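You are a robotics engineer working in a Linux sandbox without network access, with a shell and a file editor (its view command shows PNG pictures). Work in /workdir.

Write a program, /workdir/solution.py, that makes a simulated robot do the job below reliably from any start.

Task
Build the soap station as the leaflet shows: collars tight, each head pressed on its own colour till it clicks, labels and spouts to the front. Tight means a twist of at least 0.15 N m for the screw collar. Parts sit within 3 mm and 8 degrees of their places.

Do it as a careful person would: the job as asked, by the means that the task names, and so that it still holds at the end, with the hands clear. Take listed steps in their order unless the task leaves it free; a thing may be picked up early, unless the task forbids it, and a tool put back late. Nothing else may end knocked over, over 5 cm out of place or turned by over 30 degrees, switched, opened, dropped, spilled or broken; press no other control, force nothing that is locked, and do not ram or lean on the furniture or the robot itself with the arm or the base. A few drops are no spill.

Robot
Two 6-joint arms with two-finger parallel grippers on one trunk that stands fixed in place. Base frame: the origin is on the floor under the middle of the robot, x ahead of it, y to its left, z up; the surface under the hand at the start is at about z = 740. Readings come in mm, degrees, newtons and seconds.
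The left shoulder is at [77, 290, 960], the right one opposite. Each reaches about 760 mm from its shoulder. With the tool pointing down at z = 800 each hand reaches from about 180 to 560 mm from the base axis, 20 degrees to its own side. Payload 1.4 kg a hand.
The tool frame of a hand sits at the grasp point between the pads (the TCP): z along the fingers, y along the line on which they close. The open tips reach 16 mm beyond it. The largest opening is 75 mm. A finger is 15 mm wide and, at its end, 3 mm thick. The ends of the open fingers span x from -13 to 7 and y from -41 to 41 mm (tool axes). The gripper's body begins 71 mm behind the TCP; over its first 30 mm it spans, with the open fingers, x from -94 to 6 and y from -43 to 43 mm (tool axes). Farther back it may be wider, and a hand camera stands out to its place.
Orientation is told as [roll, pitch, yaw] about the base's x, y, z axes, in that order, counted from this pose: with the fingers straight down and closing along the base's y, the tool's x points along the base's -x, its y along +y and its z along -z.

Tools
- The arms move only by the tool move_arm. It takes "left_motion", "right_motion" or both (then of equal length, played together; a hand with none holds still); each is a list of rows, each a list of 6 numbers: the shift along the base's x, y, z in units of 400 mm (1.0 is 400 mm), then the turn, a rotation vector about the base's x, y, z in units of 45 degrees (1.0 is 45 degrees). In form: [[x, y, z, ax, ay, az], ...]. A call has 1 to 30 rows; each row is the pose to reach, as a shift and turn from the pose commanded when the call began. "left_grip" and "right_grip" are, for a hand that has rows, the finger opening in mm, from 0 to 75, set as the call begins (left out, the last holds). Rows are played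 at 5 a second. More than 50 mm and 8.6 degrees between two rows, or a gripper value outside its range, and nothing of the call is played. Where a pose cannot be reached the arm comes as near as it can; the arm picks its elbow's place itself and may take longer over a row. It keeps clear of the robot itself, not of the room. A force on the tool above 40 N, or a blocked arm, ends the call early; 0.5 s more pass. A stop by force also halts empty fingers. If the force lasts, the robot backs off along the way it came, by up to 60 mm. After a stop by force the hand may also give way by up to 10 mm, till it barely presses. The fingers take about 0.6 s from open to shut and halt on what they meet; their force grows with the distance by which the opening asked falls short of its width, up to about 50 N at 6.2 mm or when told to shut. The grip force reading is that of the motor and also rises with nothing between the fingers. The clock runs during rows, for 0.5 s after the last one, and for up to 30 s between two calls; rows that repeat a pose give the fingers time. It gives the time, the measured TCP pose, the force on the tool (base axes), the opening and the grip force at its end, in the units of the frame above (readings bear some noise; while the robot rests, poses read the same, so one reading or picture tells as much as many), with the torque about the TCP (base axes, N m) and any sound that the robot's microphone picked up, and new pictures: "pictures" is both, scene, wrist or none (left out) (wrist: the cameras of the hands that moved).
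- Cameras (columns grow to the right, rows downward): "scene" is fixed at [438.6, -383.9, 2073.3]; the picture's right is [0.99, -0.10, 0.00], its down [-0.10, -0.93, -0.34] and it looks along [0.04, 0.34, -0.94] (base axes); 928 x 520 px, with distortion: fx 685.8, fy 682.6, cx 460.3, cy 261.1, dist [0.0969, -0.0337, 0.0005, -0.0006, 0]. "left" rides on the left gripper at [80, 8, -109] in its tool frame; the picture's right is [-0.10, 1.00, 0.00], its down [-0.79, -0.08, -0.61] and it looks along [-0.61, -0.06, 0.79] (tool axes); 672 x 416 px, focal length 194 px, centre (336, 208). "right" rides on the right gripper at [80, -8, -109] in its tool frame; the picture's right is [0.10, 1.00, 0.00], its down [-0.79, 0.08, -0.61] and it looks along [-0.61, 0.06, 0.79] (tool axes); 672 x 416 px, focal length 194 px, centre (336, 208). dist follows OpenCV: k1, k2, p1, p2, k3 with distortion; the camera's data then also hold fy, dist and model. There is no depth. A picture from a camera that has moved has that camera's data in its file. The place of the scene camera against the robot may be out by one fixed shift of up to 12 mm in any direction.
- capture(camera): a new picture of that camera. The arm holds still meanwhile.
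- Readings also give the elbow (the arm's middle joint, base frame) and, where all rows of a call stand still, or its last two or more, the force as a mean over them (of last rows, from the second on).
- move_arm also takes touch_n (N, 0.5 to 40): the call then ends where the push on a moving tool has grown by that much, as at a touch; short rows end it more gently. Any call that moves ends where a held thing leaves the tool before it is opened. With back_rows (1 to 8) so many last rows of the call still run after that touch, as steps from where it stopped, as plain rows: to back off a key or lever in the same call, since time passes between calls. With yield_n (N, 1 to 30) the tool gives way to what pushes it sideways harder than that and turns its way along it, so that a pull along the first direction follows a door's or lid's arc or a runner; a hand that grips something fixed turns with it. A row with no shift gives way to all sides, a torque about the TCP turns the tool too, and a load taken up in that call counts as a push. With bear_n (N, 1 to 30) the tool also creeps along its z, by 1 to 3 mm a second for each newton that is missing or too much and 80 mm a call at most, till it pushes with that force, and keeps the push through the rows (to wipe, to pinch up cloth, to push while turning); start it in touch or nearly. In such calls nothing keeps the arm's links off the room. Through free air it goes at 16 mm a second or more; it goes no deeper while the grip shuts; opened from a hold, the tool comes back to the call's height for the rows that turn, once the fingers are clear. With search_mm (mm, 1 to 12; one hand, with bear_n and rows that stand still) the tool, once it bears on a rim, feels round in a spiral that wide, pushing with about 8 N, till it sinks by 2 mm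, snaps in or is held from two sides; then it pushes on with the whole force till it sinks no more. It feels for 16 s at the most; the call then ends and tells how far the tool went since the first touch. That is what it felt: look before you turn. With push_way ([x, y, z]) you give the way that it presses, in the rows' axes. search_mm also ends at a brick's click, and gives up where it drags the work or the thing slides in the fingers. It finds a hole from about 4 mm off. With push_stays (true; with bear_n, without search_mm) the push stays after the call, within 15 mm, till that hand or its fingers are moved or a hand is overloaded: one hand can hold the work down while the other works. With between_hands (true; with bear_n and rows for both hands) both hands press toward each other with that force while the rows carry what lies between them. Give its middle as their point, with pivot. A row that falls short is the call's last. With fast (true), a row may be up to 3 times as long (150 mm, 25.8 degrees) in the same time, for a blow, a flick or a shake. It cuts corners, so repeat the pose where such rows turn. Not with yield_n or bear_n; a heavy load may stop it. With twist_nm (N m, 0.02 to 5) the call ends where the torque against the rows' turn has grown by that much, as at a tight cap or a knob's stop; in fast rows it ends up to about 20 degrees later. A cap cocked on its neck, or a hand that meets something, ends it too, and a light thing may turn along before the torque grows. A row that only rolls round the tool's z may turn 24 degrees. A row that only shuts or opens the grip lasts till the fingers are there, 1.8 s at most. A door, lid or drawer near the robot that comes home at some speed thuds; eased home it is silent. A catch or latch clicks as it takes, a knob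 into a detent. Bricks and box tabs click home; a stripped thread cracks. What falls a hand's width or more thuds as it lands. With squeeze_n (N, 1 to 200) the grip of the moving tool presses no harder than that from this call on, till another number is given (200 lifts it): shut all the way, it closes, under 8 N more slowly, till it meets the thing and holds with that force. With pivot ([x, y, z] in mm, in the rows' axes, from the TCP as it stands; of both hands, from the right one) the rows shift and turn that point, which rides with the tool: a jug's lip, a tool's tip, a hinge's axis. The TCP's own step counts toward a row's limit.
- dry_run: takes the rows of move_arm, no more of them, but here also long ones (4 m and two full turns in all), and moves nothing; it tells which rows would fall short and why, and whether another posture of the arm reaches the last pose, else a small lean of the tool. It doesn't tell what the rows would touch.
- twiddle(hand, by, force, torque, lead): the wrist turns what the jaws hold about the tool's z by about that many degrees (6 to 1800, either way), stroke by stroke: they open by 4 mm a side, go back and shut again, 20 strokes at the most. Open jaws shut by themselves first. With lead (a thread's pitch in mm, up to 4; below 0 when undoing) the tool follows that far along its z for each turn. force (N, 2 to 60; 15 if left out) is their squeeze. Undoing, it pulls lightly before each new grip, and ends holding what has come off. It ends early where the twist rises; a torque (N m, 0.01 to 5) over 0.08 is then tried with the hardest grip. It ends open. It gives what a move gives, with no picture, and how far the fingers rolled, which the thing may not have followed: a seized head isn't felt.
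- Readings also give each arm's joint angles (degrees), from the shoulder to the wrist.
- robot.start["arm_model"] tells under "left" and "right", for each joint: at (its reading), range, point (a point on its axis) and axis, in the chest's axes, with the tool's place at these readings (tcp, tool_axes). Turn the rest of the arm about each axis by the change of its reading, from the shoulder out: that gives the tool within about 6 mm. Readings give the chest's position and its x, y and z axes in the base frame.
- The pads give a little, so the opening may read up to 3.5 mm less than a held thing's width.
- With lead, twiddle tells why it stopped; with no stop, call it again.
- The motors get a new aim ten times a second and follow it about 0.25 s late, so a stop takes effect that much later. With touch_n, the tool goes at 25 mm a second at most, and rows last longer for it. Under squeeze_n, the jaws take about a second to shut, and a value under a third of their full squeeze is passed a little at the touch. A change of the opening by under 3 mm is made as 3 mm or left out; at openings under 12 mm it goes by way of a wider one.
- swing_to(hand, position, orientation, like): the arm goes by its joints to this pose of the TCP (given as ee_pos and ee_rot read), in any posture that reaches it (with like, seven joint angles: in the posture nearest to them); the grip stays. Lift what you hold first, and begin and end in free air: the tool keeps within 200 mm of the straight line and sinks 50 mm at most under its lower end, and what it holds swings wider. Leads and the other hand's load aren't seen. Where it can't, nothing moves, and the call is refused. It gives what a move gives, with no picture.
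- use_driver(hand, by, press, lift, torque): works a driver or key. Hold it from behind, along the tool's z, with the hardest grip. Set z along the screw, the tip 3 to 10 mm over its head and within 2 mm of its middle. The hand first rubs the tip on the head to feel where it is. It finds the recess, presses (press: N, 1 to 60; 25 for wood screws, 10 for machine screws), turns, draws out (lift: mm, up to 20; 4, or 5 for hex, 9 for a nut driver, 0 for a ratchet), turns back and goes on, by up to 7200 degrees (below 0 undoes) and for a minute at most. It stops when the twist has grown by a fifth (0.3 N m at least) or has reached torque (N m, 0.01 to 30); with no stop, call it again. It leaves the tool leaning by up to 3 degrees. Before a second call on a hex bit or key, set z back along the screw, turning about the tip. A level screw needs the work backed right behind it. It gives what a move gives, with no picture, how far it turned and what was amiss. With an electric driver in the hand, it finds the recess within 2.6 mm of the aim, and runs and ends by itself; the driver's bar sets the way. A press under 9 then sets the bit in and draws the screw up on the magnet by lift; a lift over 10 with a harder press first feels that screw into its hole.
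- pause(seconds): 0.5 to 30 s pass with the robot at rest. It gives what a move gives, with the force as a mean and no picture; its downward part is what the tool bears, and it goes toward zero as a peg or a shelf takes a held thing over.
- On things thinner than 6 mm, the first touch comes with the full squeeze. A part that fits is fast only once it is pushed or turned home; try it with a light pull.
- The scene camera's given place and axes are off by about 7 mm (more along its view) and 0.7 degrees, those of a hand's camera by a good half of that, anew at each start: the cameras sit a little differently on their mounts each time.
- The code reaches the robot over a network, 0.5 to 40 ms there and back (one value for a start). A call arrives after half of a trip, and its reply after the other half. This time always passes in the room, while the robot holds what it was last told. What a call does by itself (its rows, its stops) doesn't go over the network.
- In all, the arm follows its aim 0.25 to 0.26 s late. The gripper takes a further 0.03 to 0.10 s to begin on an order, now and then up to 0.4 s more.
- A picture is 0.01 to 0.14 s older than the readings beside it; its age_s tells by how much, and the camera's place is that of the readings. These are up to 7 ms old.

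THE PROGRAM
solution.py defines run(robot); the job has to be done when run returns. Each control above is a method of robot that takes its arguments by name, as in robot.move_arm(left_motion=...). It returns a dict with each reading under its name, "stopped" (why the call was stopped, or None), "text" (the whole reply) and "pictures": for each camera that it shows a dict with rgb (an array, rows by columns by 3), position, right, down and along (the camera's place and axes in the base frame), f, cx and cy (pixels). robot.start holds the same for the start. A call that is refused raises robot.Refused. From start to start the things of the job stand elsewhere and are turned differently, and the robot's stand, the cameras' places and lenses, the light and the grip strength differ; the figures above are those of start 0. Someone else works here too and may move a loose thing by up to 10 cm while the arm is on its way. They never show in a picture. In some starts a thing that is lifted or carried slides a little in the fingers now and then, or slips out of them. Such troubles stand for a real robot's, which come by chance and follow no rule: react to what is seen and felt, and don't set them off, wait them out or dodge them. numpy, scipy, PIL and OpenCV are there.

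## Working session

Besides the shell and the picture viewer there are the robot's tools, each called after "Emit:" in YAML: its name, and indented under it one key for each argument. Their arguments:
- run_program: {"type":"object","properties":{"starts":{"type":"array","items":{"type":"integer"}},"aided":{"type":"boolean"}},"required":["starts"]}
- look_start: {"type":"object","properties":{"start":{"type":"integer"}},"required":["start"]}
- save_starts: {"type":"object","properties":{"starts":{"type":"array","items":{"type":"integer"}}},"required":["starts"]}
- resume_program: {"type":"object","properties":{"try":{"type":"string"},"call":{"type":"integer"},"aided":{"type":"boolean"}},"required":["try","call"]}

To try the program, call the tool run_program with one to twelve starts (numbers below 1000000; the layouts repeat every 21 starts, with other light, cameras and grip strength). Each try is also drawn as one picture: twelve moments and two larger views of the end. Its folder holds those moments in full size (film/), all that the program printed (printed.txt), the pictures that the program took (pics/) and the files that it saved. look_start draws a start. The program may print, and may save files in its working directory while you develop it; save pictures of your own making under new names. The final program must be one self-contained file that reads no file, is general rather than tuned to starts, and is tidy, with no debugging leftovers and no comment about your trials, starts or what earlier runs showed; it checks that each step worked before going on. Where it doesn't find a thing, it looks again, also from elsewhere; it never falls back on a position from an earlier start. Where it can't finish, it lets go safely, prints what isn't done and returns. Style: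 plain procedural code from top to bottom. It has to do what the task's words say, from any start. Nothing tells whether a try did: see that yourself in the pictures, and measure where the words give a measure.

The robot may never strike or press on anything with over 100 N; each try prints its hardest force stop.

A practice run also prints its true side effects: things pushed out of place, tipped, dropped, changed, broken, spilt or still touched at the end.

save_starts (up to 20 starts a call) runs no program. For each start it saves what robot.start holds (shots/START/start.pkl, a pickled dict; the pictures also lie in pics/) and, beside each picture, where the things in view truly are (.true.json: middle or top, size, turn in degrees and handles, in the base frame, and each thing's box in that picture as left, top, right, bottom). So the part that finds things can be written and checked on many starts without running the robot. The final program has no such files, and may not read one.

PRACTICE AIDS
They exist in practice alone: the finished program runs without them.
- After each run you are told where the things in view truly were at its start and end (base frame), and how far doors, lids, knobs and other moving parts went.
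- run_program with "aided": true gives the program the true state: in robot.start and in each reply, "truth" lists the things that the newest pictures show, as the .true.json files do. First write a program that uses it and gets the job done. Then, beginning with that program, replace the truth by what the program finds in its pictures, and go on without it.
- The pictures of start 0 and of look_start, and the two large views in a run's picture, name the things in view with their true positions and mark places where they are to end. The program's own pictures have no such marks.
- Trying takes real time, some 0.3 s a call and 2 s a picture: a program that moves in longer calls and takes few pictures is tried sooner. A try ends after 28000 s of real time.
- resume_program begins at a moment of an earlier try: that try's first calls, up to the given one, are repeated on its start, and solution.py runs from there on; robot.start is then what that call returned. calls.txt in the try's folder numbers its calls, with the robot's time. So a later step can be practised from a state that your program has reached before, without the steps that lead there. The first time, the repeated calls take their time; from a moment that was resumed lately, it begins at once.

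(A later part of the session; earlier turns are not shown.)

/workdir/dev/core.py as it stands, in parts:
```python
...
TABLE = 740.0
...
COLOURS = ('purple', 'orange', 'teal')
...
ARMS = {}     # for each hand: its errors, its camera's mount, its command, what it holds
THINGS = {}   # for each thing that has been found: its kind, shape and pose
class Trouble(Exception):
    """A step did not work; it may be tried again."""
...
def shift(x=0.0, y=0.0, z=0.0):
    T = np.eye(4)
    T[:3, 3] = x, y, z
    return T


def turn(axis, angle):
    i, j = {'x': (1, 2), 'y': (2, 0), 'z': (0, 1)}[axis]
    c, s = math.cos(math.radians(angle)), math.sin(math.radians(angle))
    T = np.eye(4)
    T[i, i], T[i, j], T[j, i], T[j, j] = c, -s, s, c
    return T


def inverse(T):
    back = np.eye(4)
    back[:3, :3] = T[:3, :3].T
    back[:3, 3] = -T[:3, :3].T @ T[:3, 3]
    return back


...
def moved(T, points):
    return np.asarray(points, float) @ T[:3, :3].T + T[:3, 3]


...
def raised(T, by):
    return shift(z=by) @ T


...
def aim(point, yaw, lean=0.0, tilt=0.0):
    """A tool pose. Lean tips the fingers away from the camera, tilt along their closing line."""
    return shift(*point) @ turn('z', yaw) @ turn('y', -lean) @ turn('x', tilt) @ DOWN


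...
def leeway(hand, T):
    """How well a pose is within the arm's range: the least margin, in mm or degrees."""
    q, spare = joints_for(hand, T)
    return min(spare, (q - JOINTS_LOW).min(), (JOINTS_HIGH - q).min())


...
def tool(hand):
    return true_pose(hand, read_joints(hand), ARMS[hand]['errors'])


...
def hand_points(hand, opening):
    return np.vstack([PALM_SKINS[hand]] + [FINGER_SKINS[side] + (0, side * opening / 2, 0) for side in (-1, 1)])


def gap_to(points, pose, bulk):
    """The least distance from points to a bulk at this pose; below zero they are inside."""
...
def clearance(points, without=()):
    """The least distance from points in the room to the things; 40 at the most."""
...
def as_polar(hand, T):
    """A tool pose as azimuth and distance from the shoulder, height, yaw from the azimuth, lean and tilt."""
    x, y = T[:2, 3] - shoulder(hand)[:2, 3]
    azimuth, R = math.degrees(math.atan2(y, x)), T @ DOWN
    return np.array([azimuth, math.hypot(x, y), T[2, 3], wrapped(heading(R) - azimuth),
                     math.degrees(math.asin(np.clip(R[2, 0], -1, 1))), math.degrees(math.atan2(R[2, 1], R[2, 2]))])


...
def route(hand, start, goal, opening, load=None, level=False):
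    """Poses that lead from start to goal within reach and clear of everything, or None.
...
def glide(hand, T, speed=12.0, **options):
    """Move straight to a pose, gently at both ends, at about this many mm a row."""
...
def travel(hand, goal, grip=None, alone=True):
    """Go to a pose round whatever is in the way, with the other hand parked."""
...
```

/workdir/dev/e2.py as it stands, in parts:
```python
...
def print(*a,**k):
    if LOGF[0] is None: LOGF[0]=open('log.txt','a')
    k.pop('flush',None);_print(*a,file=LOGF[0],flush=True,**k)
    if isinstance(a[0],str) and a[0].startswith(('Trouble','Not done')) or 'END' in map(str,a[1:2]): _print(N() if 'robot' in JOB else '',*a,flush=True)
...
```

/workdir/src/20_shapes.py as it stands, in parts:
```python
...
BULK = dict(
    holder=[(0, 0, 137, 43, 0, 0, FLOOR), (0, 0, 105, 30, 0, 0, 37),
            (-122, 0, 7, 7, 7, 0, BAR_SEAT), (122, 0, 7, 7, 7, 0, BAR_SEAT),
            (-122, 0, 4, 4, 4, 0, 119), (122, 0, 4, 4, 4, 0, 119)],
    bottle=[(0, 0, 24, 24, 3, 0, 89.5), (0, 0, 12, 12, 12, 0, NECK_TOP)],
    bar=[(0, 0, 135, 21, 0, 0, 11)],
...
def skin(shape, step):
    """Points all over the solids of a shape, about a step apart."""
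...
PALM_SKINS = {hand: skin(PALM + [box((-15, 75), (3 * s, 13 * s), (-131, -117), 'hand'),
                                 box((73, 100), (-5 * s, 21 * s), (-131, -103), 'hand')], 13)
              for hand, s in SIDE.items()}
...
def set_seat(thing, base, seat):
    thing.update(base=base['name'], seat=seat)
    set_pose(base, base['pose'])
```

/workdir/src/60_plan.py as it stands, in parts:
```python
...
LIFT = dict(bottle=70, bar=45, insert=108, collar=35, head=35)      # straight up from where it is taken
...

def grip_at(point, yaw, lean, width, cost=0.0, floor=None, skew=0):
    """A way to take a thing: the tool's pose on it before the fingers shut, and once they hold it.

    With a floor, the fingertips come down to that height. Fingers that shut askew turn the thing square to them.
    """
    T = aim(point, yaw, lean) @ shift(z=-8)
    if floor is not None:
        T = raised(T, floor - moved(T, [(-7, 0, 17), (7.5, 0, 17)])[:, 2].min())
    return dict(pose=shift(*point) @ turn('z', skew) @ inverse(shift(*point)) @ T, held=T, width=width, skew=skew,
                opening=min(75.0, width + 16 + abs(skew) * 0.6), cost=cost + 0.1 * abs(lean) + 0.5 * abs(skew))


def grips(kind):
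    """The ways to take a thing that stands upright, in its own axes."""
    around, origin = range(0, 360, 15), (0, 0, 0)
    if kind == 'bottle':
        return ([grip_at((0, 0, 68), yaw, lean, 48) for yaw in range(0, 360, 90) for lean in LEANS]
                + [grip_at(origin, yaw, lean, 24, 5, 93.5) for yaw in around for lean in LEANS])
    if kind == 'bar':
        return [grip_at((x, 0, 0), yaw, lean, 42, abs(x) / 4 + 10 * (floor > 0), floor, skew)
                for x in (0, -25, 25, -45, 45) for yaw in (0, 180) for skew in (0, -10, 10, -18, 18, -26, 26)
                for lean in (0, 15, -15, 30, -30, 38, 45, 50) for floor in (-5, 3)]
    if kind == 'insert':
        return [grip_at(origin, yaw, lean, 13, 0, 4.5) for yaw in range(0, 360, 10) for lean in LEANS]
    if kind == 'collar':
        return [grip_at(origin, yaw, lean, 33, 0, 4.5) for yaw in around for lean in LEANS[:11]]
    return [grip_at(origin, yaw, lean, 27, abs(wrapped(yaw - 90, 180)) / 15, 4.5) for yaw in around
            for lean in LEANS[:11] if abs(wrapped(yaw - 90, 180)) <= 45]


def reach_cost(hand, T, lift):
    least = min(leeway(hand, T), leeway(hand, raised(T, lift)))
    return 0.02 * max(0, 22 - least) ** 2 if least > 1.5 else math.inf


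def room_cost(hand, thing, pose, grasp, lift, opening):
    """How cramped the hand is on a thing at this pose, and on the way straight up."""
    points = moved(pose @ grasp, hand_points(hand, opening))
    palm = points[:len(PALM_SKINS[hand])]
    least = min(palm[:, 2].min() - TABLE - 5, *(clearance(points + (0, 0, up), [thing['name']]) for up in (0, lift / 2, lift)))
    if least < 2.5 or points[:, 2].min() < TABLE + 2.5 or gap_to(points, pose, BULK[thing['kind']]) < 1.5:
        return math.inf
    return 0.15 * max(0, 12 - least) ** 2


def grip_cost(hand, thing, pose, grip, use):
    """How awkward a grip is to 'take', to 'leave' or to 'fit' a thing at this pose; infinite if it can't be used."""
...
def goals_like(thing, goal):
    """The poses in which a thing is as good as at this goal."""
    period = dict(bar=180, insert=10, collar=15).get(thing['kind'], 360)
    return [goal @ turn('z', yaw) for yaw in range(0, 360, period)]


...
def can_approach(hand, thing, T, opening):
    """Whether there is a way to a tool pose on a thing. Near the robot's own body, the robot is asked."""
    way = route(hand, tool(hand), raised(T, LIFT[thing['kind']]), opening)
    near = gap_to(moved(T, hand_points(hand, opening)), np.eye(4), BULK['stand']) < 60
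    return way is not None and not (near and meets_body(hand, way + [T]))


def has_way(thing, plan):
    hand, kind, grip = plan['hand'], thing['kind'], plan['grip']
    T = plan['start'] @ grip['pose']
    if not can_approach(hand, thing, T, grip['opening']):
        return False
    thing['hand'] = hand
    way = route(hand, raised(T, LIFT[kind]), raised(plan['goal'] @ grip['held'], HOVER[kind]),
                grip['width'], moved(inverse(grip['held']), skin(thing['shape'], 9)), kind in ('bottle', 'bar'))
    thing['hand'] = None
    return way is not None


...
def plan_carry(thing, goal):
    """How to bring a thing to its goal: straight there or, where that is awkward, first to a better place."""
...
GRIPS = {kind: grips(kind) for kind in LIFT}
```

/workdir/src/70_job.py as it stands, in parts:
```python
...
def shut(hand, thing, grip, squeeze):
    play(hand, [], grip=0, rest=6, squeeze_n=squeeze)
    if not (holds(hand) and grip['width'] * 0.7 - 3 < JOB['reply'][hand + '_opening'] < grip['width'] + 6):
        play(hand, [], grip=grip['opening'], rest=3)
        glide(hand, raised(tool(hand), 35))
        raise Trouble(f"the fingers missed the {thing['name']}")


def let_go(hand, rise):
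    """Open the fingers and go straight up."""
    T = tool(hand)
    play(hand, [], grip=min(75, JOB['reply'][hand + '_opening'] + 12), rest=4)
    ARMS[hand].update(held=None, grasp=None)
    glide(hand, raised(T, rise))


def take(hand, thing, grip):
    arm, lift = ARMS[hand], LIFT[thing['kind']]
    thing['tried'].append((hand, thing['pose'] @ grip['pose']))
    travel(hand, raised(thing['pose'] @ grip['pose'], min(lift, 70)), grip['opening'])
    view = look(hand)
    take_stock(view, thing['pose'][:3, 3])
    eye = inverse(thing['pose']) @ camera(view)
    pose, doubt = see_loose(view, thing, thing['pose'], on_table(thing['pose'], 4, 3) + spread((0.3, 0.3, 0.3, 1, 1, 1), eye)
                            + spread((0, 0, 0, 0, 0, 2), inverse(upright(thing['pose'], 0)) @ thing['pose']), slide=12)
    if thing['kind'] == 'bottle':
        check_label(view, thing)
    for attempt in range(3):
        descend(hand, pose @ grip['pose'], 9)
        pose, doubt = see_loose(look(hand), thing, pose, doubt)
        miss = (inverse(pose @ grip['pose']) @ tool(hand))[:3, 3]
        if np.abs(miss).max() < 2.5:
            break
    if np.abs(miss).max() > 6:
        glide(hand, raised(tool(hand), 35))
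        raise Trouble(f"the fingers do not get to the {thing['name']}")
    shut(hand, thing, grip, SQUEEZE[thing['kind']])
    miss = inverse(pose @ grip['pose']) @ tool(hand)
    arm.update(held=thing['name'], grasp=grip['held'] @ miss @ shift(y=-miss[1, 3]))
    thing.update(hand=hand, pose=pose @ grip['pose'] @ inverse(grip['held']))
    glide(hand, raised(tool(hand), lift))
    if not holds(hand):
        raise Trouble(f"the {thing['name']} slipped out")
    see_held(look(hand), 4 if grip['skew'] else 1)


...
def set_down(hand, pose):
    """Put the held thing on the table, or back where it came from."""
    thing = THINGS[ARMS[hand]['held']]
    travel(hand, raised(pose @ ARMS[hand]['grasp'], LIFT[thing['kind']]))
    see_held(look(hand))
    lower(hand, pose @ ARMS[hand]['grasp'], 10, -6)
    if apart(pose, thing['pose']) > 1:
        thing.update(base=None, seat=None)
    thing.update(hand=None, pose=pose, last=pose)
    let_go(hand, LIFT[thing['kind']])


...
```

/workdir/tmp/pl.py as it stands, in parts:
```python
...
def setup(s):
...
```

```bash
cd /workdir && python - <<'E'
s=open('src/60_plan.py').read()
s=s.replace('''def grip_at(point, yaw, lean, width, cost=0.0, floor=None, skew=0):
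    """A way to take a thing: the tool's pose on it before the fingers shut, and once they hold it.

    With a floor, the fingertips come down to that height. Fingers that shut askew turn the thing square to them.
    """
    T = aim(point, yaw, lean) @ shift(z=-8)
    if floor is not None:
        T = raised(T, floor - moved(T, [(-7, 0, 17), (7.5, 0, 17)])[:, 2].min())
    return dict(pose=shift(*point) @ turn('z', skew) @ inverse(shift(*point)) @ T, held=T, width=width, skew=skew,
                opening=min(75.0, width + 16 + abs(skew) * 0.6), cost=cost + 0.1 * abs(lean) + 0.5 * abs(skew))
''','''def lifted(T, by):
    """A pose raised straight up or, close to the robot's stand, up and away from it."""
    return shift(0.8 * by * (T[0, 3] < 215), 0, by) @ T


def grip_at(point, yaw, lean, width, cost=0.0, floor=None, skew=0, tilt=0):
    """A way to take a thing: the tool's pose on it before the fingers shut, and once they hold it.

    With a floor, the fingertips come down to that height. Fingers that shut askew turn the thing square to them.
    """
    T = shift(*point) @ turn('x', tilt) @ aim((0, 0, 0), yaw, lean) @ shift(z=-8)
    if floor is not None:
        T = raised(T, floor - moved(T, [(-7, 0, 17), (7.5, 0, 17)])[:, 2].min())
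    return dict(pose=shift(*point) @ turn('z', skew) @ inverse(shift(*point)) @ T, held=T, width=width, skew=skew,
                opening=min(75.0, width + 16 + abs(skew) * 0.6),
                cost=cost + 0.1 * abs(lean) + 0.5 * abs(skew) + 0.8 * abs(tilt))
''')
s=s.replace('''        return [grip_at((x, 0, 0), yaw, lean, 42, abs(x) / 4 + 10 * (floor > 0), floor, skew)
                for x in (0, -25, 25, -45, 45) for yaw in (0, 180) for skew in (0, -10, 10, -18, 18, -26, 26)
                for lean in (0, 15, -15, 30, -30, 38, 45, 50) for floor in (-5, 3)]
''','''        return [grip_at((x, 0, 0), yaw, lean, 42, abs(x) / 3 + 10 * (floor > 0), floor, skew, tilt)
                for x in (0, -25, 25) for yaw in (0, 180) for skew in (0, -10, 10, -18, 18, -26, 26)
                for lean in (0, 15, -15, 30, -30, 38, 45, 50) for floor, tilt in ((-5, 0), (3, 0), (-2, -16), (-2, 16))]
''')
s=s.replace("least = min(leeway(hand, T), leeway(hand, raised(T, lift)))","least = min(leeway(hand, T), leeway(hand, lifted(T, lift)))")
s=s.replace('''    """How cramped the hand is on a thing at this pose, and on the way straight up."""
    points = moved(pose @ grasp, hand_points(hand, opening))
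    palm = points[:len(PALM_SKINS[hand])]
    least = min(palm[:, 2].min() - TABLE - 5, *(clearance(points + (0, 0, up), [thing['name']]) for up in (0, lift / 2, lift)))
''','''    """How cramped the hand is on a thing at this pose, and on the way up."""
    points, *higher = (moved(lifted(pose @ grasp, up), hand_points(hand, opening)) for up in (0, lift / 2, lift))
    palm = points[:len(PALM_SKINS[hand])]
    least = min(palm[:, 2].min() - TABLE - 5, *(clearance(some, [thing['name']]) for some in (points, *higher)))
''')
s=s.replace("way = route(hand, tool(hand), raised(T, LIFT[thing['kind']]), opening)","way = route(hand, tool(hand), lifted(T, LIFT[thing['kind']]), opening)")
s=s.replace("way = route(hand, raised(T, LIFT[kind]),","way = route(hand, lifted(T, LIFT[kind]),")
open('src/60_plan.py','w').write(s)
s=open('src/70_job.py').read()
s=s.replace('''        glide(hand, raised(tool(hand), 35))
        raise Trouble(f"the fingers missed''','''        glide(hand, lifted(tool(hand), 35))
        raise Trouble(f"the fingers missed''')
s=s.replace('''"""Open the fingers and go straight up."""''','''"""Open the fingers and go up."""''').replace("    glide(hand, raised(T, rise))","    glide(hand, lifted(T, rise))")
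s=s.replace("travel(hand, raised(thing['pose'] @ grip['pose'], min(lift, 70)), grip['opening'])","travel(hand, lifted(thing['pose'] @ grip['pose'], min(lift, 70)), grip['opening'])")
s=s.replace('''        glide(hand, raised(tool(hand), 35))
        raise Trouble(f"the fingers do not''','''        glide(hand, lifted(tool(hand), 35))
        raise Trouble(f"the fingers do not''')
s=s.replace("    glide(hand, raised(tool(hand), lift))","    glide(hand, lifted(tool(hand), lift))")
s=s.replace("travel(hand, raised(pose @ ARMS[hand]['grasp'], LIFT[thing['kind']]))","travel(hand, lifted(pose @ ARMS[hand]['grasp'], LIFT[thing['kind']]))")
open('src/70_job.py','w').write(s)
E
python build.py dev/aid.py dev/e1.py dev/e2.py
sed -i 's/a=as_polar(p\[.hand.\],p\[.goal.\]@p\[.grip.\]\[.pose.\])/a=as_polar(p["hand"],p["goal"]@p["grip"]["held"])/; s/+(f"t{a\[5\]:.0f}" if abs(a\[5\])>1 else ..)/+(f"t{a[5]:.0f}" if abs(a[5])>1 else "")+(f"s{p[chr(103)+chr(114)+chr(105)+chr(112)][chr(115)+chr(107)+chr(101)+chr(119)]}" if p["grip"]["skew"] else "")/' tmp/pl.py
export OMP_NUM_THREADS=1; (timeout 550 python tmp/pl.py 0 0 14 10 8 12 2 > tmp/pl0.txt 2>&1 &) ; timeout 550 python tmp/pl.py 1 7 5 20 15 17 6 3 > tmp/pl1.txt 2>&1; sleep 10; cat tmp/pl0.txt tmp/pl1.txt
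```

```text
0  boL:4/40 boL:2/20 boR:0/0 baL:6/30 inL:23/70 inR:23/78 inR:24/85 coR:10/40 coR:3/20 coR:5/40 heL*RELAY:12/-30 heR:7/40 heL:11/-20 heR:2/20 44 s
14  boLn:7/20 boL:4/40 boL:1/0 baL:22/45s26 inR:22/60 inR:21/50 inR:20/40 coL:4/-20 coL:2/10 coL:3/20 heL:7/-20 heL:6/0 heL:6/-10 19 s
10  boL:1/0 boL:2/20 boLn:11/50 baL:19/50s18 inR:21/50 inR:20/40 inR:20/40 coL:3/20 coR:4/30 coR:3/20 heL:3/10 heL:2/20 heL*RELAY:4/0 heL:4/30 17 s
8  boL:6/60 boL:3/30 boLn:9/40 baL:11/50 inR:20/40 inR:20/40 inR:21/50 coR:4/30 coR:3/20 coR:3/-10 heL:4/30 heL:3/30 heL:4/40 15 s
12  boL:14/-10 boRn:8/-20 boL:5/10 baR:13/45s-10 inR:21/40 inR:19/30 inR:20/40 coR:5/40 coR:3/20 coR:4/30 heL:2/20 heL*RELAY:5/0 heL:4/40 heL:13/50 22 s
2  boLn:9/30 boL:1/10 boLn:10/50 baR:14/45s-10 inR:20/40 inR:20/40 inR:19/30 coR:4/-20 coR:4/30 coR:3/20 heL*RELAY:8/0 heL:4/40 heL:8/0 heL:8/-20 23 s
7  boLn:7/20 boLn:15/78 boL*RELAY:5/40 boL:1/10 bar:NONE inR:21/50 inR:21/50 inR:21/50 coR:3/20 coR:5/40 coR:4/30 heL:3/30 heL:2/10 heL:2/20 20 s
5  boL:5/50 boL:6/60 boL:6/10 baL:18/45s18 inR:20/40 inR:21/50 inR:20/40 coL:4/30 coL:5/40 coR:5/40 heL:4/40 heL:14/0 heL:3/20 18 s
20  boL*RELAY:5/0 boL:5/40 boL:5/-20 boL:3/30 baR:15/45s-10 inR:20/40 inR:20/40 inR:20/40 coR:2/10 coR:4/30 coR:3/20 heL:6/40 heL:3/30 heL:4/30 20 s
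15  boR:1/10 boL*RELAY:6/40 boL:1/10 boL:3/30 baR:13/45s-10 inR:18/20 inR:20/40 inR:19/30 coR:3/20 coR:4/30 coR:3/20 heR:4/30 heL:4/20 heL:3/30 23 s
17  boL:0/0 boL*RELAY:6/50 boL:1/0 boLn:8/30 baL:12/45s10 inR:21/50 inR:20/40 inR:19/30 coL:2/10 coL:4/30 coR:4/30 heL*RELAY:2/0 heL:2/20 heL:2/20 heL:3/30 29 s
6  boL:3/10 boL:0/0 boLn:9/40 baL:12/45s10 inR:19/30 inR:20/40 inR:20/40 coL:3/20 coL:5/40 coR:4/30 heL:3/30 heL:5/40 heL:2/20 21 s
3  boL:2/10 boL:5/50 boL*RELAY:3/30 boR:0/0 baR:7/45 inR:20/40 inR:20/40 inR:20/40 coR:4/30 coR:3/20 coR:2/10 heL:2/20 heL*RELAY:4/10 heR:3/20 heL*RELAY:7/0 heL:4/30 40 s
```

```bash
cd /workdir && sed -i 's/((-5, 0), (3, 0), (-2, -16), (-2, 16))/((-5, 0), (3, 0), (0.5, -16), (0.5, 16))/' src/60_plan.py && python build.py dev/aid.py dev/e1.py dev/e2.py && cat > tmp/p0.py <<'E'
exec(open('/workdir/tmp/pl.py').read().split("if __name__")[0])
setup(7);H=THINGS['holder']
for i,c in enumerate(COLOURS): set_seat(THINGS[c+' bottle'],H,shift((i-1)*75,0,12))
th=THINGS['bar']
for hand in ['left']:
  L=sorted([(min(leeway(hand,th['pose']@g['pose']),leeway(hand,raised(th['pose']@g['pose'],45))),i) for i,g in enumerate(GRIPS['bar']) if abs(g['skew'])<20],reverse=True)[:7]
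  for lw,i in L:
    g=GRIPS['bar'][i];T=th['pose']@g['pose'];p=moved(T,hand_points(hand,g['opening']));turned=moved(T@inverse(g['held']),skin(th['shape'],9))
    print(hand,round(lw,1),as_polar(hand,T),g['skew'],g['opening'],'self',round(gap_to(p,th['pose'],BULK['bar']),1),'low',p[:,2].min().round(1),{n:round(gap_to(p,t['pose'],BULK[t['kind']])) for n,t in THINGS.items() if gap_to(p,t['pose'],BULK[t['kind']])<20},{n:round(gap_to(turned,t['pose'],BULK[t['kind']])) for n,t in THINGS.items() if gap_to(turned,t['pose'],BULK[t['kind']])<20},grip_cost(hand,th,th['pose'],g,'take'),[grip_cost(hand,th,P,g,'fit') for P in goals_like(th,H['pose']@shift(z=102))])
p=plan_carry(th,H['pose']@shift(z=102));print(p and (p['cost'],p.get('relay'),p['goal'][:3,3]))
E
OMP_NUM_THREADS=1 python tmp/p0.py
```

```text
left 35.1 [-20.4 648.8 768.5 -62.8  47.4  24. ] 18 68.8 self 6.8 low 742.3 {'bar': 7} {'bar': -5, 'rest': 0, 'leaflet': -8} inf [np.float64(6.938502116014505), inf]
left 25.6 [-22.3 660.7 768.5 -60.9  47.4  24. ] 18 68.8 self 6.8 low 742.3 {'bar': 7} {'bar': -5, 'rest': 0, 'leaflet': -1} inf [np.float64(7.040550408263349), inf]
left 23.8 [-20.4 649.  769.2 -60.   42.8  22.1] 18 68.8 self 6.6 low 742.3 {'bar': 7} {'bar': -5, 'rest': 0, 'leaflet': -8} inf [np.float64(6.706233433665335), inf]
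left 22.5 [-20.3 649.3 768.5 -70.8  47.4  24. ] 10 64.0 self 7.2 low 743.0 {'bar': 7} {'bar': -5, 'rest': 0, 'leaflet': 11} 0.0 [np.float64(6.938502116014505), inf]
left 15.2 [-24.2 673.3 768.5 -59.   47.4  24. ] 18 68.8 self 4.8 low 742.3 {'bar': 5, 'rest': 18} {'bar': -5, 'rest': 0, 'leaflet': 7} inf [inf, inf]
left 14.0 [-22.3 661.2 768.5 -68.9  47.4  24. ] 10 64.0 self 7.2 low 743.0 {'bar': 7} {'bar': -4, 'rest': 0, 'leaflet': 15} 1.2728270279833256 [np.float64(7.040550408263349), inf]
left 13.9 [-22.4 660.9 769.2 -58.   42.8  22.1] 18 68.8 self 6.6 low 742.3 {'bar': 7} {'bar': -5, 'rest': 0, 'leaflet': -1} inf [np.float64(7.043545570593324), inf]
(np.float64(41.118377436246675), None, array([458.,  59., 842.]))
```

```bash
cd /workdir
tail -3 solution.py | cut -c1-100
```

```text
        survey=lambda:None;begin=lambda r:None
    if 'EXPERIMENT' in globals(): return EXPERIMENT(robot)
    _run(robot);print(N(),'END',round(JOB['reply']['time_s']),'s; fitted',len(group(THINGS['holder']
```

Emit:
run_program:
  starts: [84,91,94,102]
  aided: true

```text
start 84: the program ran to its end; ended at 1218 s after 761 calls; force stops 0; side effects: none; picture: runs/030_start84/film.png
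truly, at the start (base frame, mm): soap station holder middle [449.0, -71.0, 799.0], turned -24.0 degrees; locking bar middle [515.0, 106.0, 757.0], turned -63.0 degrees; soap bottle middle [257.0, 40.0, 799.0], turned 91.0 degrees; pump insert middle [710.0, 16.0, 808.0], turned -53.0 degrees; lotion bottle middle [513.0, 379.0, 799.0], turned 16.0 degrees; pump insert middle [746.0, -32.0, 808.0], turned -53.0 degrees; gel bottle middle [370.0, 293.0, 799.0], turned -35.0 degrees; pump insert middle [782.0, -80.0, 808.0], turned -53.0 degrees; screw collar middle [618.0, -55.0, 749.0], turned -68.0 degrees; pump head middle [327.0, 171.0, 749.0], turned -34.0 degrees; screw collar middle [588.0, -227.0, 749.0], turned -47.0 degrees; pump head middle [197.0, 196.0, 749.0], turned -69.0 degrees; screw collar middle [676.0, -220.0, 749.0], turned 29.0 degrees; pump head middle [181.0, 409.0, 749.0], turned 135.0 degrees; bar rest middle [515.0, 106.0, 746.0], turned -63.0 degrees
truly, at the end (base frame, mm): soap station holder middle [449.0, -71.0, 799.0], turned -24.0 degrees; locking bar middle [449.0, -71.0, 848.0], turned -25.0 degrees; soap bottle middle [381.0, -39.0, 811.0], turned -24.0 degrees; pump insert middle [517.0, -102.0, 838.0], turned -74.0 degrees; lotion bottle middle [448.0, -71.0, 811.0], turned -25.0 degrees; pump insert middle [448.0, -70.0, 838.0], turned -48.0 degrees; gel bottle middle [517.0, -102.0, 811.0], turned -23.0 degrees; pump insert middle [382.0, -39.0, 838.0], turned -79.0 degrees; screw collar middle [381.0, -39.0, 867.0], turned -76.0 degrees; pump head middle [376.0, -52.0, 901.0], turned -24.0 degrees; screw collar middle [517.0, -102.0, 867.0], turned -48.0 degrees; pump head middle [442.0, -83.0, 901.0], turned -24.0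 degrees; screw collar middle [448.0, -71.0, 867.0], turned 4.0 degrees; pump head middle [511.0, -114.0, 901.0], turned -24.0 degrees; kitchen roll middle [410.0, 834.0, 855.0], turned -45.0 degrees
530 Trouble: the teal head is no longer where it was
761 761 END 1218 s; fitted 13

start 91: the program ran to its end; ended at 507 s after 311 calls; force stops 0; side effects: none; picture: runs/030_start91/film.png
truly, at the start (base frame, mm): soap station holder middle [458.0, 59.0, 799.0], turned -81.0 degrees; locking bar middle [675.0, 44.0, 757.0], turned -83.0 degrees; soap bottle middle [759.0, 354.0, 799.0], turned -152.0 degrees; pump insert middle [664.0, -204.0, 808.0], turned -76.0 degrees; lotion bottle middle [664.0, 246.0, 799.0], turned 89.0 degrees; pump insert middle [678.0, -262.0, 808.0], turned -76.0 degrees; gel bottle middle [464.0, 462.0, 799.0], turned -90.0 degrees; pump insert middle [693.0, -320.0, 808.0], turned -76.0 degrees; screw collar middle [571.0, -134.0, 749.0], turned 141.0 degrees; pump head middle [526.0, 243.0, 749.0], turned -120.0 degrees; screw collar middle [549.0, -193.0, 749.0], turned -88.0 degrees; pump head middle [406.0, 356.0, 749.0], turned -133.0 degrees; screw collar middle [434.0, -307.0, 749.0], turned -143.0 degrees; pump head middle [537.0, 348.0, 749.0], turned -110.0 degrees
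truly, at the end (base frame, mm): soap station holder middle [458.0, 59.0, 799.0], turned -81.0 degrees; locking bar middle [465.0, 61.0, 866.0], turned -78.0 degrees; soap bottle middle [448.0, 133.0, 812.0], turned -82.0 degrees; pump insert middle [664.0, -204.0, 808.0], turned -76.0 degrees; lotion bottle middle [461.0, 59.0, 812.0], turned -81.0 degrees; pump insert middle [678.0, -262.0, 808.0], turned -76.0 degrees; gel bottle middle [469.0, -15.0, 811.0], turned -82.0 degrees; pump insert middle [693.0, -320.0, 808.0], turned -76.0 degrees; screw collar middle [571.0, -134.0, 749.0], turned 141.0 degrees; pump head middle [526.0, 243.0, 749.0], turned -120.0 degrees; screw collar middle [549.0, -193.0, 749.0], turned -88.0 degrees; pump head middle [406.0, 356.0, 749.0], turned -133.0 degrees; screw collar middle [434.0, -307.0, 749.0], turned -143.0 degrees; pump head middle [537.0, 348.0, 749.0], turned -110.0 degrees
267 Trouble: the left hand was stopped: stopped in row 6 (left hand): the held thing left the tool; the commanded pose is now the measured one
310 Trouble: no bar for the middle pocket can be brought
310 Trouble: no bar for the middle pocket can be brought
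310 Trouble: no bar for the middle pocket can be brought
310 Trouble: no bar for the middle pocket can be brought
310 Trouble: no bar for the middle pocket can be brought
310 Trouble: no bar for the middle pocket can be brought
310 Trouble: no bar for the middle pocket can be brought
310 Not done: the bar for the middle pocket could not be fitted, and the steps after it are left
311 311 END 507 s; fitted 3

start 94: the program ran to its end; ended at 1774 s after 1155 calls; force stops 0; side effects: none; picture: runs/030_start94/film.png
truly, at the start (base frame, mm): soap station holder middle [473.0, 62.0, 799.0], turned -88.0 degrees; locking bar middle [619.0, 35.0, 757.0], turned -93.0 degrees; soap bottle middle [322.0, -3.0, 799.0], turned -157.0 degrees; pump insert middle [551.0, -181.0, 808.0], turned -60.0 degrees; lotion bottle middle [546.0, 469.0, 799.0], turned 7.0 degrees; pump insert middle [581.0, -233.0, 808.0], turned -60.0 degrees; gel bottle middle [679.0, 370.0, 799.0], turned 58.0 degrees; pump insert middle [612.0, -285.0, 808.0], turned -60.0 degrees; screw collar middle [365.0, -114.0, 749.0], turned -148.0 degrees; pump head middle [460.0, 256.0, 749.0], turned -72.0 degrees; screw collar middle [343.0, -265.0, 749.0], turned -173.0 degrees; pump head middle [328.0, 253.0, 749.0], turned -66.0 degrees; screw collar middle [474.0, -284.0, 749.0], turned -112.0 degrees; pump head middle [422.0, 442.0, 749.0], turned 86.0 degrees; pump holder middle [581.0, -233.0, 790.0], turned -60.0 degrees; bar rest middle [619.0, 35.0, 746.0], turned -93.0 degrees
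truly, at the end (base frame, mm): soap station holder middle [473.0, 62.0, 799.0], turned -88.0 degrees; locking bar middle [473.0, 61.0, 848.0], turned -89.0 degrees; soap bottle middle [470.0, 137.0, 811.0], turned -88.0 degrees; pump insert middle [476.0, -13.0, 838.0], turned -62.0 degrees; lotion bottle middle [473.0, 62.0, 811.0], turned -88.0 degrees; pump insert middle [473.0, 62.0, 838.0], turned -55.0 degrees; gel bottle middle [475.0, -13.0, 811.0], turned -87.0 degrees; pump insert middle [470.0, 136.0, 838.0], turned -76.0 degrees; screw collar middle [470.0, 137.0, 867.0], turned -9.0 degrees; pump head middle [457.0, 136.0, 901.0], turned -88.0 degrees; screw collar middle [475.0, -13.0, 867.0], turned 177.0 degrees; pump head middle [459.0, 61.0, 901.0], turned -88.0 degrees; screw collar middle [473.0, 62.0, 867.0], turned -122.0 degrees; pump head middle [462.0, -14.0, 901.0], turned -88.0 degrees; pump holder middle [581.0, -232.0, 790.0], turned -60.0 degrees
151 Trouble: the left hand was stopped: stopped in row 7 (left hand): the held thing left the tool; the commanded pose is now the measured one
168 Trouble: the teal bottle is no longer where it was
386 Trouble: the bar does not go in
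400 Trouble: the bar is no longer where it was
446 Trouble: the bar is no longer where it was
1155 1155 END 1774 s; fitted 13

start 102: the program ran to its end; ended at 1469 s after 919 calls; force stops 1, the hardest at 40 N; side effects: none; picture: runs/030_start102/film.png
truly, at the start (base frame, mm): soap station holder middle [490.0, 103.0, 799.0], turned -45.0 degrees; locking bar middle [609.0, 154.0, 757.0], turned -47.0 degrees; soap bottle middle [273.0, 101.0, 799.0], turned -49.0 degrees; pump insert middle [727.0, -2.0, 808.0], turned -71.0 degrees; lotion bottle middle [469.0, 359.0, 799.0], turned -39.0 degrees; pump insert middle [746.0, -58.0, 808.0], turned -71.0 degrees; gel bottle middle [415.0, 17.0, 799.0], turned -24.0 degrees; pump insert middle [766.0, -115.0, 808.0], turned -71.0 degrees; screw collar middle [512.0, -136.0, 749.0], turned -30.0 degrees; pump head middle [354.0, 223.0, 749.0], turned -83.0 degrees; screw collar middle [571.0, -204.0, 749.0], turned -17.0 degrees; pump head middle [274.0, 239.0, 749.0], turned -75.0 degrees; screw collar middle [651.0, -229.0, 749.0], turned -27.0 degrees; pump head middle [225.0, 288.0, 749.0], turned 167.0 degrees; bar rest middle [609.0, 154.0, 746.0], turned -47.0 degrees; soap station leaflet middle [743.0, 298.0, 873.0], turned -46.0 degrees
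truly, at the end (base frame, mm): soap station holder middle [491.0, 104.0, 799.0], turned -45.0 degrees; locking bar middle [491.0, 104.0, 848.0], turned -45.0 degrees; soap bottle middle [439.0, 157.0, 811.0], turned -45.0 degrees; pump insert middle [439.0, 157.0, 838.0], turned -75.0 degrees; lotion bottle middle [491.0, 103.0, 811.0], turned -45.0 degrees; pump insert middle [491.0, 103.0, 838.0], turned -72.0 degrees; gel bottle middle [544.0, 51.0, 811.0], turned -46.0 degrees; pump insert middle [544.0, 50.0, 838.0], turned -66.0 degrees; screw collar middle [491.0, 103.0, 867.0], turned -43.0 degrees; pump head middle [429.0, 147.0, 901.0], turned -45.0 degrees; screw collar middle [544.0, 51.0, 867.0], turned -30.0 degrees; pump head middle [481.0, 94.0, 901.0], turned -45.0 degrees; screw collar middle [439.0, 157.0, 867.0], turned -33.0 degrees; pump head middle [534.0, 41.0, 901.0], turned -45.0 degrees; kitchen roll middle [410.0, 834.0, 855.0], turned -45.0 degrees
557 Trouble: the left hand was stopped: stopped in row 1 (left hand): the force on the tool passed its limit at 40 N (the readings are from after the stop); the commanded pose is now the measured one
568 Trouble: the teal head is no longer where it was
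769 Trouble: the teal head does not click
919 919 END 1469 s; fitted 13
```

```bash
cd /workdir; sed -n '/take left bar/,$p' runs/030_start91/log.txt | cut -c1-190 | head -130
```

```text
164 take left bar w42 [-23.2 651.8 768.5 -68.3  47.4  24. ] in thing [171.4  47.4  24. ]
    167 TRUE locking bar on holder [ 48.8 212. ] foot 12.0 yaw -2 tilt 0
167 take_stock 
    167 fit bar 1 0.54 143 [-0.   0.3 -0.2  2.8 -2.4  2.2]
    173 TRUE locking bar on holder [ 48.8 212. ] foot 12.0 yaw -2 tilt 0
    173 fit bar 1 0.6 84 [-0.1  0.   0.1  0.3 -1.   1. ]
    176 TRUE locking bar on holder [ 46.6 211.3] foot 48.0 yaw 2 tilt 3
    176 fit bar 1 0.14 65 [-1.7  2.6 -1.2 -0.8  0.9  5.3]
    HELD z 54.3
176 line_up [-31.9 452.6 858.5 -69.8  48.1  26. ]
    178 TRUE locking bar on holder [-3.6 41.1] foot 137.0 yaw -5 tilt 3
    178 fit bar 1 0.46 65 [ 2.5  0.1 -4.3 -0.1  0.3  1.7]
    HELD z 141.4
    178 fit holder 4 0.61 41 [ 0.  -0.3 -0.6  0.1 -2.3  0.1]
    EST bar [ -1.9  39.7 141.4] 177.0 ERR bar [ 2.  -0.4  2.8] lean 47
    181 TRUE locking bar on holder [ -4.6 -41.8] foot 139.0 yaw -2 tilt 0
    181 fit bar 1 0.53 65 [-1.3  0.3 -0.6 -0.  -0.3 -0.6]
    HELD z 139.7
    181 fit holder 4 0.0 0 [ 0. -0.  0. -0. -0.  0.]
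    EST bar [ -2.4 -42.9 139.7] 179.3 ERR bar [ 2.4 -0.5  0.1] lean 47
    184 TRUE locking bar on holder [-2.4 -2.7] foot 131.0 yaw 2 tilt 3
    184 fit bar 1 0.38 66 [ 5.2 -2.9 -1.   0.7  1.1 -4.9]
    HELD z 130.5
    184 fit holder 4 0.0 0 [-0.  0. -0. -0. -0. -0.]
    EST bar [ -3.4  -3.7 130.5] 179.4 ERR bar [-0.4 -0.7 -5.1] lean 47
185 lower 
      186 z 164.4 lag [-2.2  0.8 -3.6] yaw -71 F [1.5, -0.4, -3.2] Mz -0.06 op 42.3   
      187 z 162.4 lag [-3.   0.9 -2.6] yaw -71 F [-0.8, 0.9, 1.1] Mz -0.06 op 42.3   
      188 z 158.9 lag [-1.1  2.1 -3. ] yaw -71 F [-1.2, 0.6, 0.5] Mz 0.0 op 42.3   
      189 z 156.6 lag [-1.5  0.7 -2.3] yaw -71 F [-1.9, 1.6, 0.5] Mz -0.03 op 42.3   
      190 z 155.0 lag [-0.7  1.2 -0.9] yaw -71 F [-4.1, 1.6, -0.4] Mz -0.04 op 42.3   
      191 z 152.6 lag [ 0.3 -0.  -0.3] yaw -72 F [1.5, -0.4, 0.6] Mz 0.01 op 42.3   
      192 z 149.5 lag [ 0.5 -0.2  0.7] yaw -72 F [-0.9, 0.7, 1.0] Mz 0.0 op 42.3   
      193 z 146.0 lag [ 1.  -0.8  1.2] yaw -72 F [-0.2, 0.6, 1.5] Mz 0.0 op 42.3   
      194 z 145.4 lag [ 3.2 -2.8  4.5] yaw -74 F [-3.8, 2.4, 4.6] Mz -0.04 op 42.1   
      195 z 145.3 lag [ 5.7 -4.1  8.5] yaw -75 F [-0.4, 0.1, 4.5] Mz 0.03 op 42.3   
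      196 z 146.2 lag [ 3.2 -3.2  2. ] yaw -74 F [0.5, -0.4, -2.0] Mz -0.03 op 42.3   
    197 TRUE locking bar on holder [2.8 4.6] foot 123.0 yaw 3 tilt 4
    197 fit bar 1 0.55 65 [-3.2  1.9  3.7 -0.4 -0.3  4.9]
    HELD z 131.2
198 line_up [-31.9 452.2 857.3 -71.2  47.9  30.7]
    200 TRUE locking bar on holder [-2.8 39.9] foot 140.0 yaw 1 tilt 3
    200 fit bar 1 0.82 61 [-1.5  0.1  0.3 -0.1 -0.6 -0.4]
    HELD z 142.1
    200 fit holder 4 0.0 0 [-0.  0.  0. -0. -0. -0.]
    EST bar [ -3.2  38.2 142.1] -179.3 ERR bar [ 0.2 -1.8 -0.5] lean 48
    203 TRUE locking bar on holder [ -2.3 -40.1] foot 136.0 yaw 0 tilt 4
    203 fit bar 1 0.76 66 [ 0.7 -0.  -0.1 -0.  -0.1  0. ]
    HELD z 139.9
    203 fit holder 4 0.0 0 [ 0. -0.  0.  0.  0. -0.]
    EST bar [ -2.2 -43.4 139.9] 179.9 ERR bar [ 1.2 -2.9 -0.6] lean 48
    206 TRUE locking bar on holder [-2.1 -0.7] foot 133.0 yaw 1 tilt 4
    206 fit bar 1 0.83 63 [ 0.2  0.   0.1 -0.1 -0.3 -0. ]
    HELD z 135.3
    206 fit holder 4 0.0 0 [-0. -0. -0.  0. -0. -0.]
    EST bar [ -3.   -2.2 135.3] -179.2 ERR bar [-0.3 -1.7 -1.3] lean 48
207 lower 
      208 z 159.2 lag [-2.5  2.3 -4.5] yaw -69 F [-0.2, 1.0, -4.0] Mz 0.03 op 42.3   
      209 z 158.6 lag [-2.8  2.3 -2.2] yaw -69 F [-1.6, 0.9, -0.3] Mz -0.01 op 42.3   
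      210 z 155.9 lag [-1.8  1.4 -1.7] yaw -69 F [0.9, 1.0, 1.8] Mz 0.0 op 42.3   
      211 z 153.5 lag [-1.3  0.3 -1.1] yaw -69 F [-3.9, 1.9, -1.1] Mz 0.01 op 42.3   
      212 z 150.3 lag [ 0.3 -0.  -1.3] yaw -70 F [0.7, -0.2, 2.0] Mz 0.02 op 42.3   
      213 z 147.8 lag [ 0.5  0.6 -0.7] yaw -70 F [0.1, 0.2, 0.3] Mz 0.04 op 42.3   
      214 z 145.4 lag [0.4 0.6 0.9] yaw -70 F [-0.9, -0.6, 1.4] Mz 0.03 op 42.3   
      215 z 144.4 lag [ 2.2 -0.8  3.9] yaw -71 F [0.1, 0.7, 3.9] Mz 0.08 op 42.1   
      216 z 144.0 lag [ 5.4 -2.8  7.4] yaw -73 F [-1.7, 0.8, 4.5] Mz 0.08 op 42.1   
      217 z 145.6 lag [ 5.  -2.2  2.7] yaw -72 F [-0.3, 0.0, -1.7] Mz 0.11 op 42.1   
    218 TRUE locking bar on holder [6.  6.1] foot 129.0 yaw 0 tilt 1
    218 fit bar 1 0.59 66 [ 2.7 -1.1  0.7  0.2  0.5  0.9]
    HELD z 130.8
219 line_up [-32.  451.4 856.7 -74.6  48.   34.1]
    221 TRUE locking bar on holder [-2.1 37.8] foot 140.0 yaw 0 tilt 1
    221 fit bar 1 0.55 61 [-0.8 -0.   0.4 -0.  -0.2 -0.2]
    HELD z 141.9
    221 fit holder 4 0.0 0 [-0.  0. -0. -0. -0. -0.]
    EST bar [ -3.3  36.9 141.9] -179.0 ERR bar [-0.7 -1.2  0.3] lean 48
    224 TRUE locking bar on holder [ -2.6 -42.1] foot 137.0 yaw -1 tilt 2
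    224 fit bar 1 0.75 63 [-0.6  0.3 -0.8 -0.  -0.3 -0.3]
    HELD z 139.9
    224 fit holder 4 0.0 0 [-0. -0.  0.  0.  0.  0.]
    EST bar [ -2.6 -43.9 139.9] 179.3 ERR bar [ 0.8 -1.6  0.3] lean 48
    227 TRUE locking bar on holder [-2.1 -0.7] foot 133.0 yaw 0 tilt 2
    227 fit bar 1 0.76 64 [ 0.1 -0.   0.1  0.  -0.1 -0.1]
    HELD z 134.7
    227 fit holder 4 0.0 0 [-0. -0.  0. -0.  0.  0.]
    EST bar [ -2.9  -2.4 134.7] -179.4 ERR bar [-0.  -1.8 -0.9] lean 48
228 lower 
      229 z 159.6 lag [-2.7  1.5 -3.7] yaw -71 F [-0.3, -1.5, -4.9] Mz 0.02 op 42.1   
      230 z 159.1 lag [-2.6  1.2 -1.2] yaw -71 F [-0.2, -0.7, 0.3] Mz 0.02 op 42.1   
      231 z 154.9 lag [-1.8  1.3 -2.4] yaw -72 F [-1.6, -0.3, 0.1] Mz 0.02 op 42.1   
      232 z 152.2 lag [-1.4  0.7 -2.1] yaw -72 F [-2.9, 1.2, 0.1] Mz 0.05 op 42.1   
      233 z 151.2 lag [ 0.3  0.6 -0. ] yaw -72 F [0.7, -0.3, 1.2] Mz 0.02 op 42.1   
      234 z 148.5 lag [ 0.3 -0.   0.3] yaw -73 F [0.0, 0.1, 0.9] Mz 0.02 op 42.1   
      235 z 144.8 lag [0.4 0.3 0.6] yaw -73 F [-0.5, -0.3, 1.6] Mz 0.04 op 42.1   
      236 z 144.2 lag [ 2.1 -2.   3.9] yaw -74 F [-0.8, 0.2, 3.4] Mz 0.06 op 42.1   
      237 z 143.7 lag [ 4.  -3.   7.5] yaw -75 F [-2.1, 2.0, 5.9] Mz 0.06 op 42.1   
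      238 z 145.1 lag [ 3.5 -2.4  2.6] yaw -75 F [-0.1, 0.1, -1.9] Mz 0.03 op 42.1   
    239 TRUE locking bar on holder [1.9 5.8] foot 130.0 yaw 0 tilt 1
    239 fit bar 1 0.53 57 [ 0.3 -0.6 -0.6  0.2 -0.  -0.1]
    HELD z 129.8
240 line_up [-32.  451.1 857.4 -72.5  48.7  32.7]
    242 TRUE locking bar on holder [-0.8 39.6] foot 140.0 yaw 1 tilt 3
    242 fit bar 1 0.69 63 [ 0.3 -0.2  1.   0.1  0.   0.3]
    HELD z 142.7
    242 fit holder 4 0.0 0 [-0. -0.  0. -0.  0. -0.]
    EST bar [ -2.2  38.4 142.7] -178.6 ERR bar [-0.8 -1.5  0.2] lean 49
    245 TRUE locking bar on holder [ -2.5 -41.1] foot 137.0 yaw 0 tilt 2
    245 fit bar 1 0.77 61 [ 0.5  0.  -0.2 -0.  -0.1  0.1]
    HELD z 140.4
    245 fit holder 4 0.0 0 [-0.  0. -0.  0.  0.  0.]
    EST bar [ -2.2 -43.4 140.4] 179.7 ERR bar [ 1.2 -1.8 -0.2] lean 48
    248 TRUE locking bar on holder [-1.1 -0.8] foot 133.0 yaw 0 tilt 2
    248 fit bar 1 0.81 62 [ 0.1 -0.   0.  -0.  -0.1 -0. ]
    HELD z 135.2
    248 fit holder 4 0.0 0 [ 0.  0.  0. -0.  0. -0.]
    EST bar [ -2.4  -2.3 135.2] -179.6 ERR bar [-0.5 -1.7 -0.4] lean 48
249 lower 
      250 z 159.1 lag [-3.   0.3 -3.9] yaw -73 F [0.9, -0.1, -3.2] Mz -0.01 op 42.1   
      251 z 158.0 lag [-2.8  1.2 -2. ] yaw -73 F [0.0, -0.1, 0.6] Mz 0.05 op 42.1   
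      252 z 154.4 lag [-2.2  1.4 -2.5] yaw -73 F [-3.3, 0.9, -1.4] Mz -0.01 op 42.1   
      253 z 152.9 lag [-0.9  0.3 -1. ] yaw -74 F [0.4, 0.3, 0.6] Mz 0.02 op 42.1   
      254 z 150.1 lag [-0.5  1.  -0.8] yaw -74 F [2.0, -1.0, -0.8] Mz 0.05 op 42.1   
      255 z 148.2 lag [ 0.4 -0.   0.4] yaw -74 F [-0.3, 0.0, 0.8] Mz 0.03 op 42.1   
      256 z 144.5 lag [ 1.3 -0.9  0.6] yaw -75 F [-1.7, 1.0, 1.1] Mz -0.01 op 42.1   
      257 z 143.8 lag [ 2.2 -1.7  3.9] yaw -75 F [-1.5, 1.2, 5.1] Mz 0.07 op 42.1   
      258 z 144.2 lag [ 3.8 -4.2  8.4] yaw -77 F [-3.5, 1.7, 6.8] Mz 0.06 op 42.1   
      259 z 145.3 lag [ 3.3 -4.   2.2] yaw -76 F [0.4, 0.6, -2.0] Mz 0.0 op 42.1   
    260 TRUE locking bar on holder [5.7 4.2] foot 130.0 yaw 0 tilt 0
    260 fit bar 1 0.27 56 [ 1.  -0.7 -0.   0.2  0.2 -1.2]
    HELD z 130.4
```

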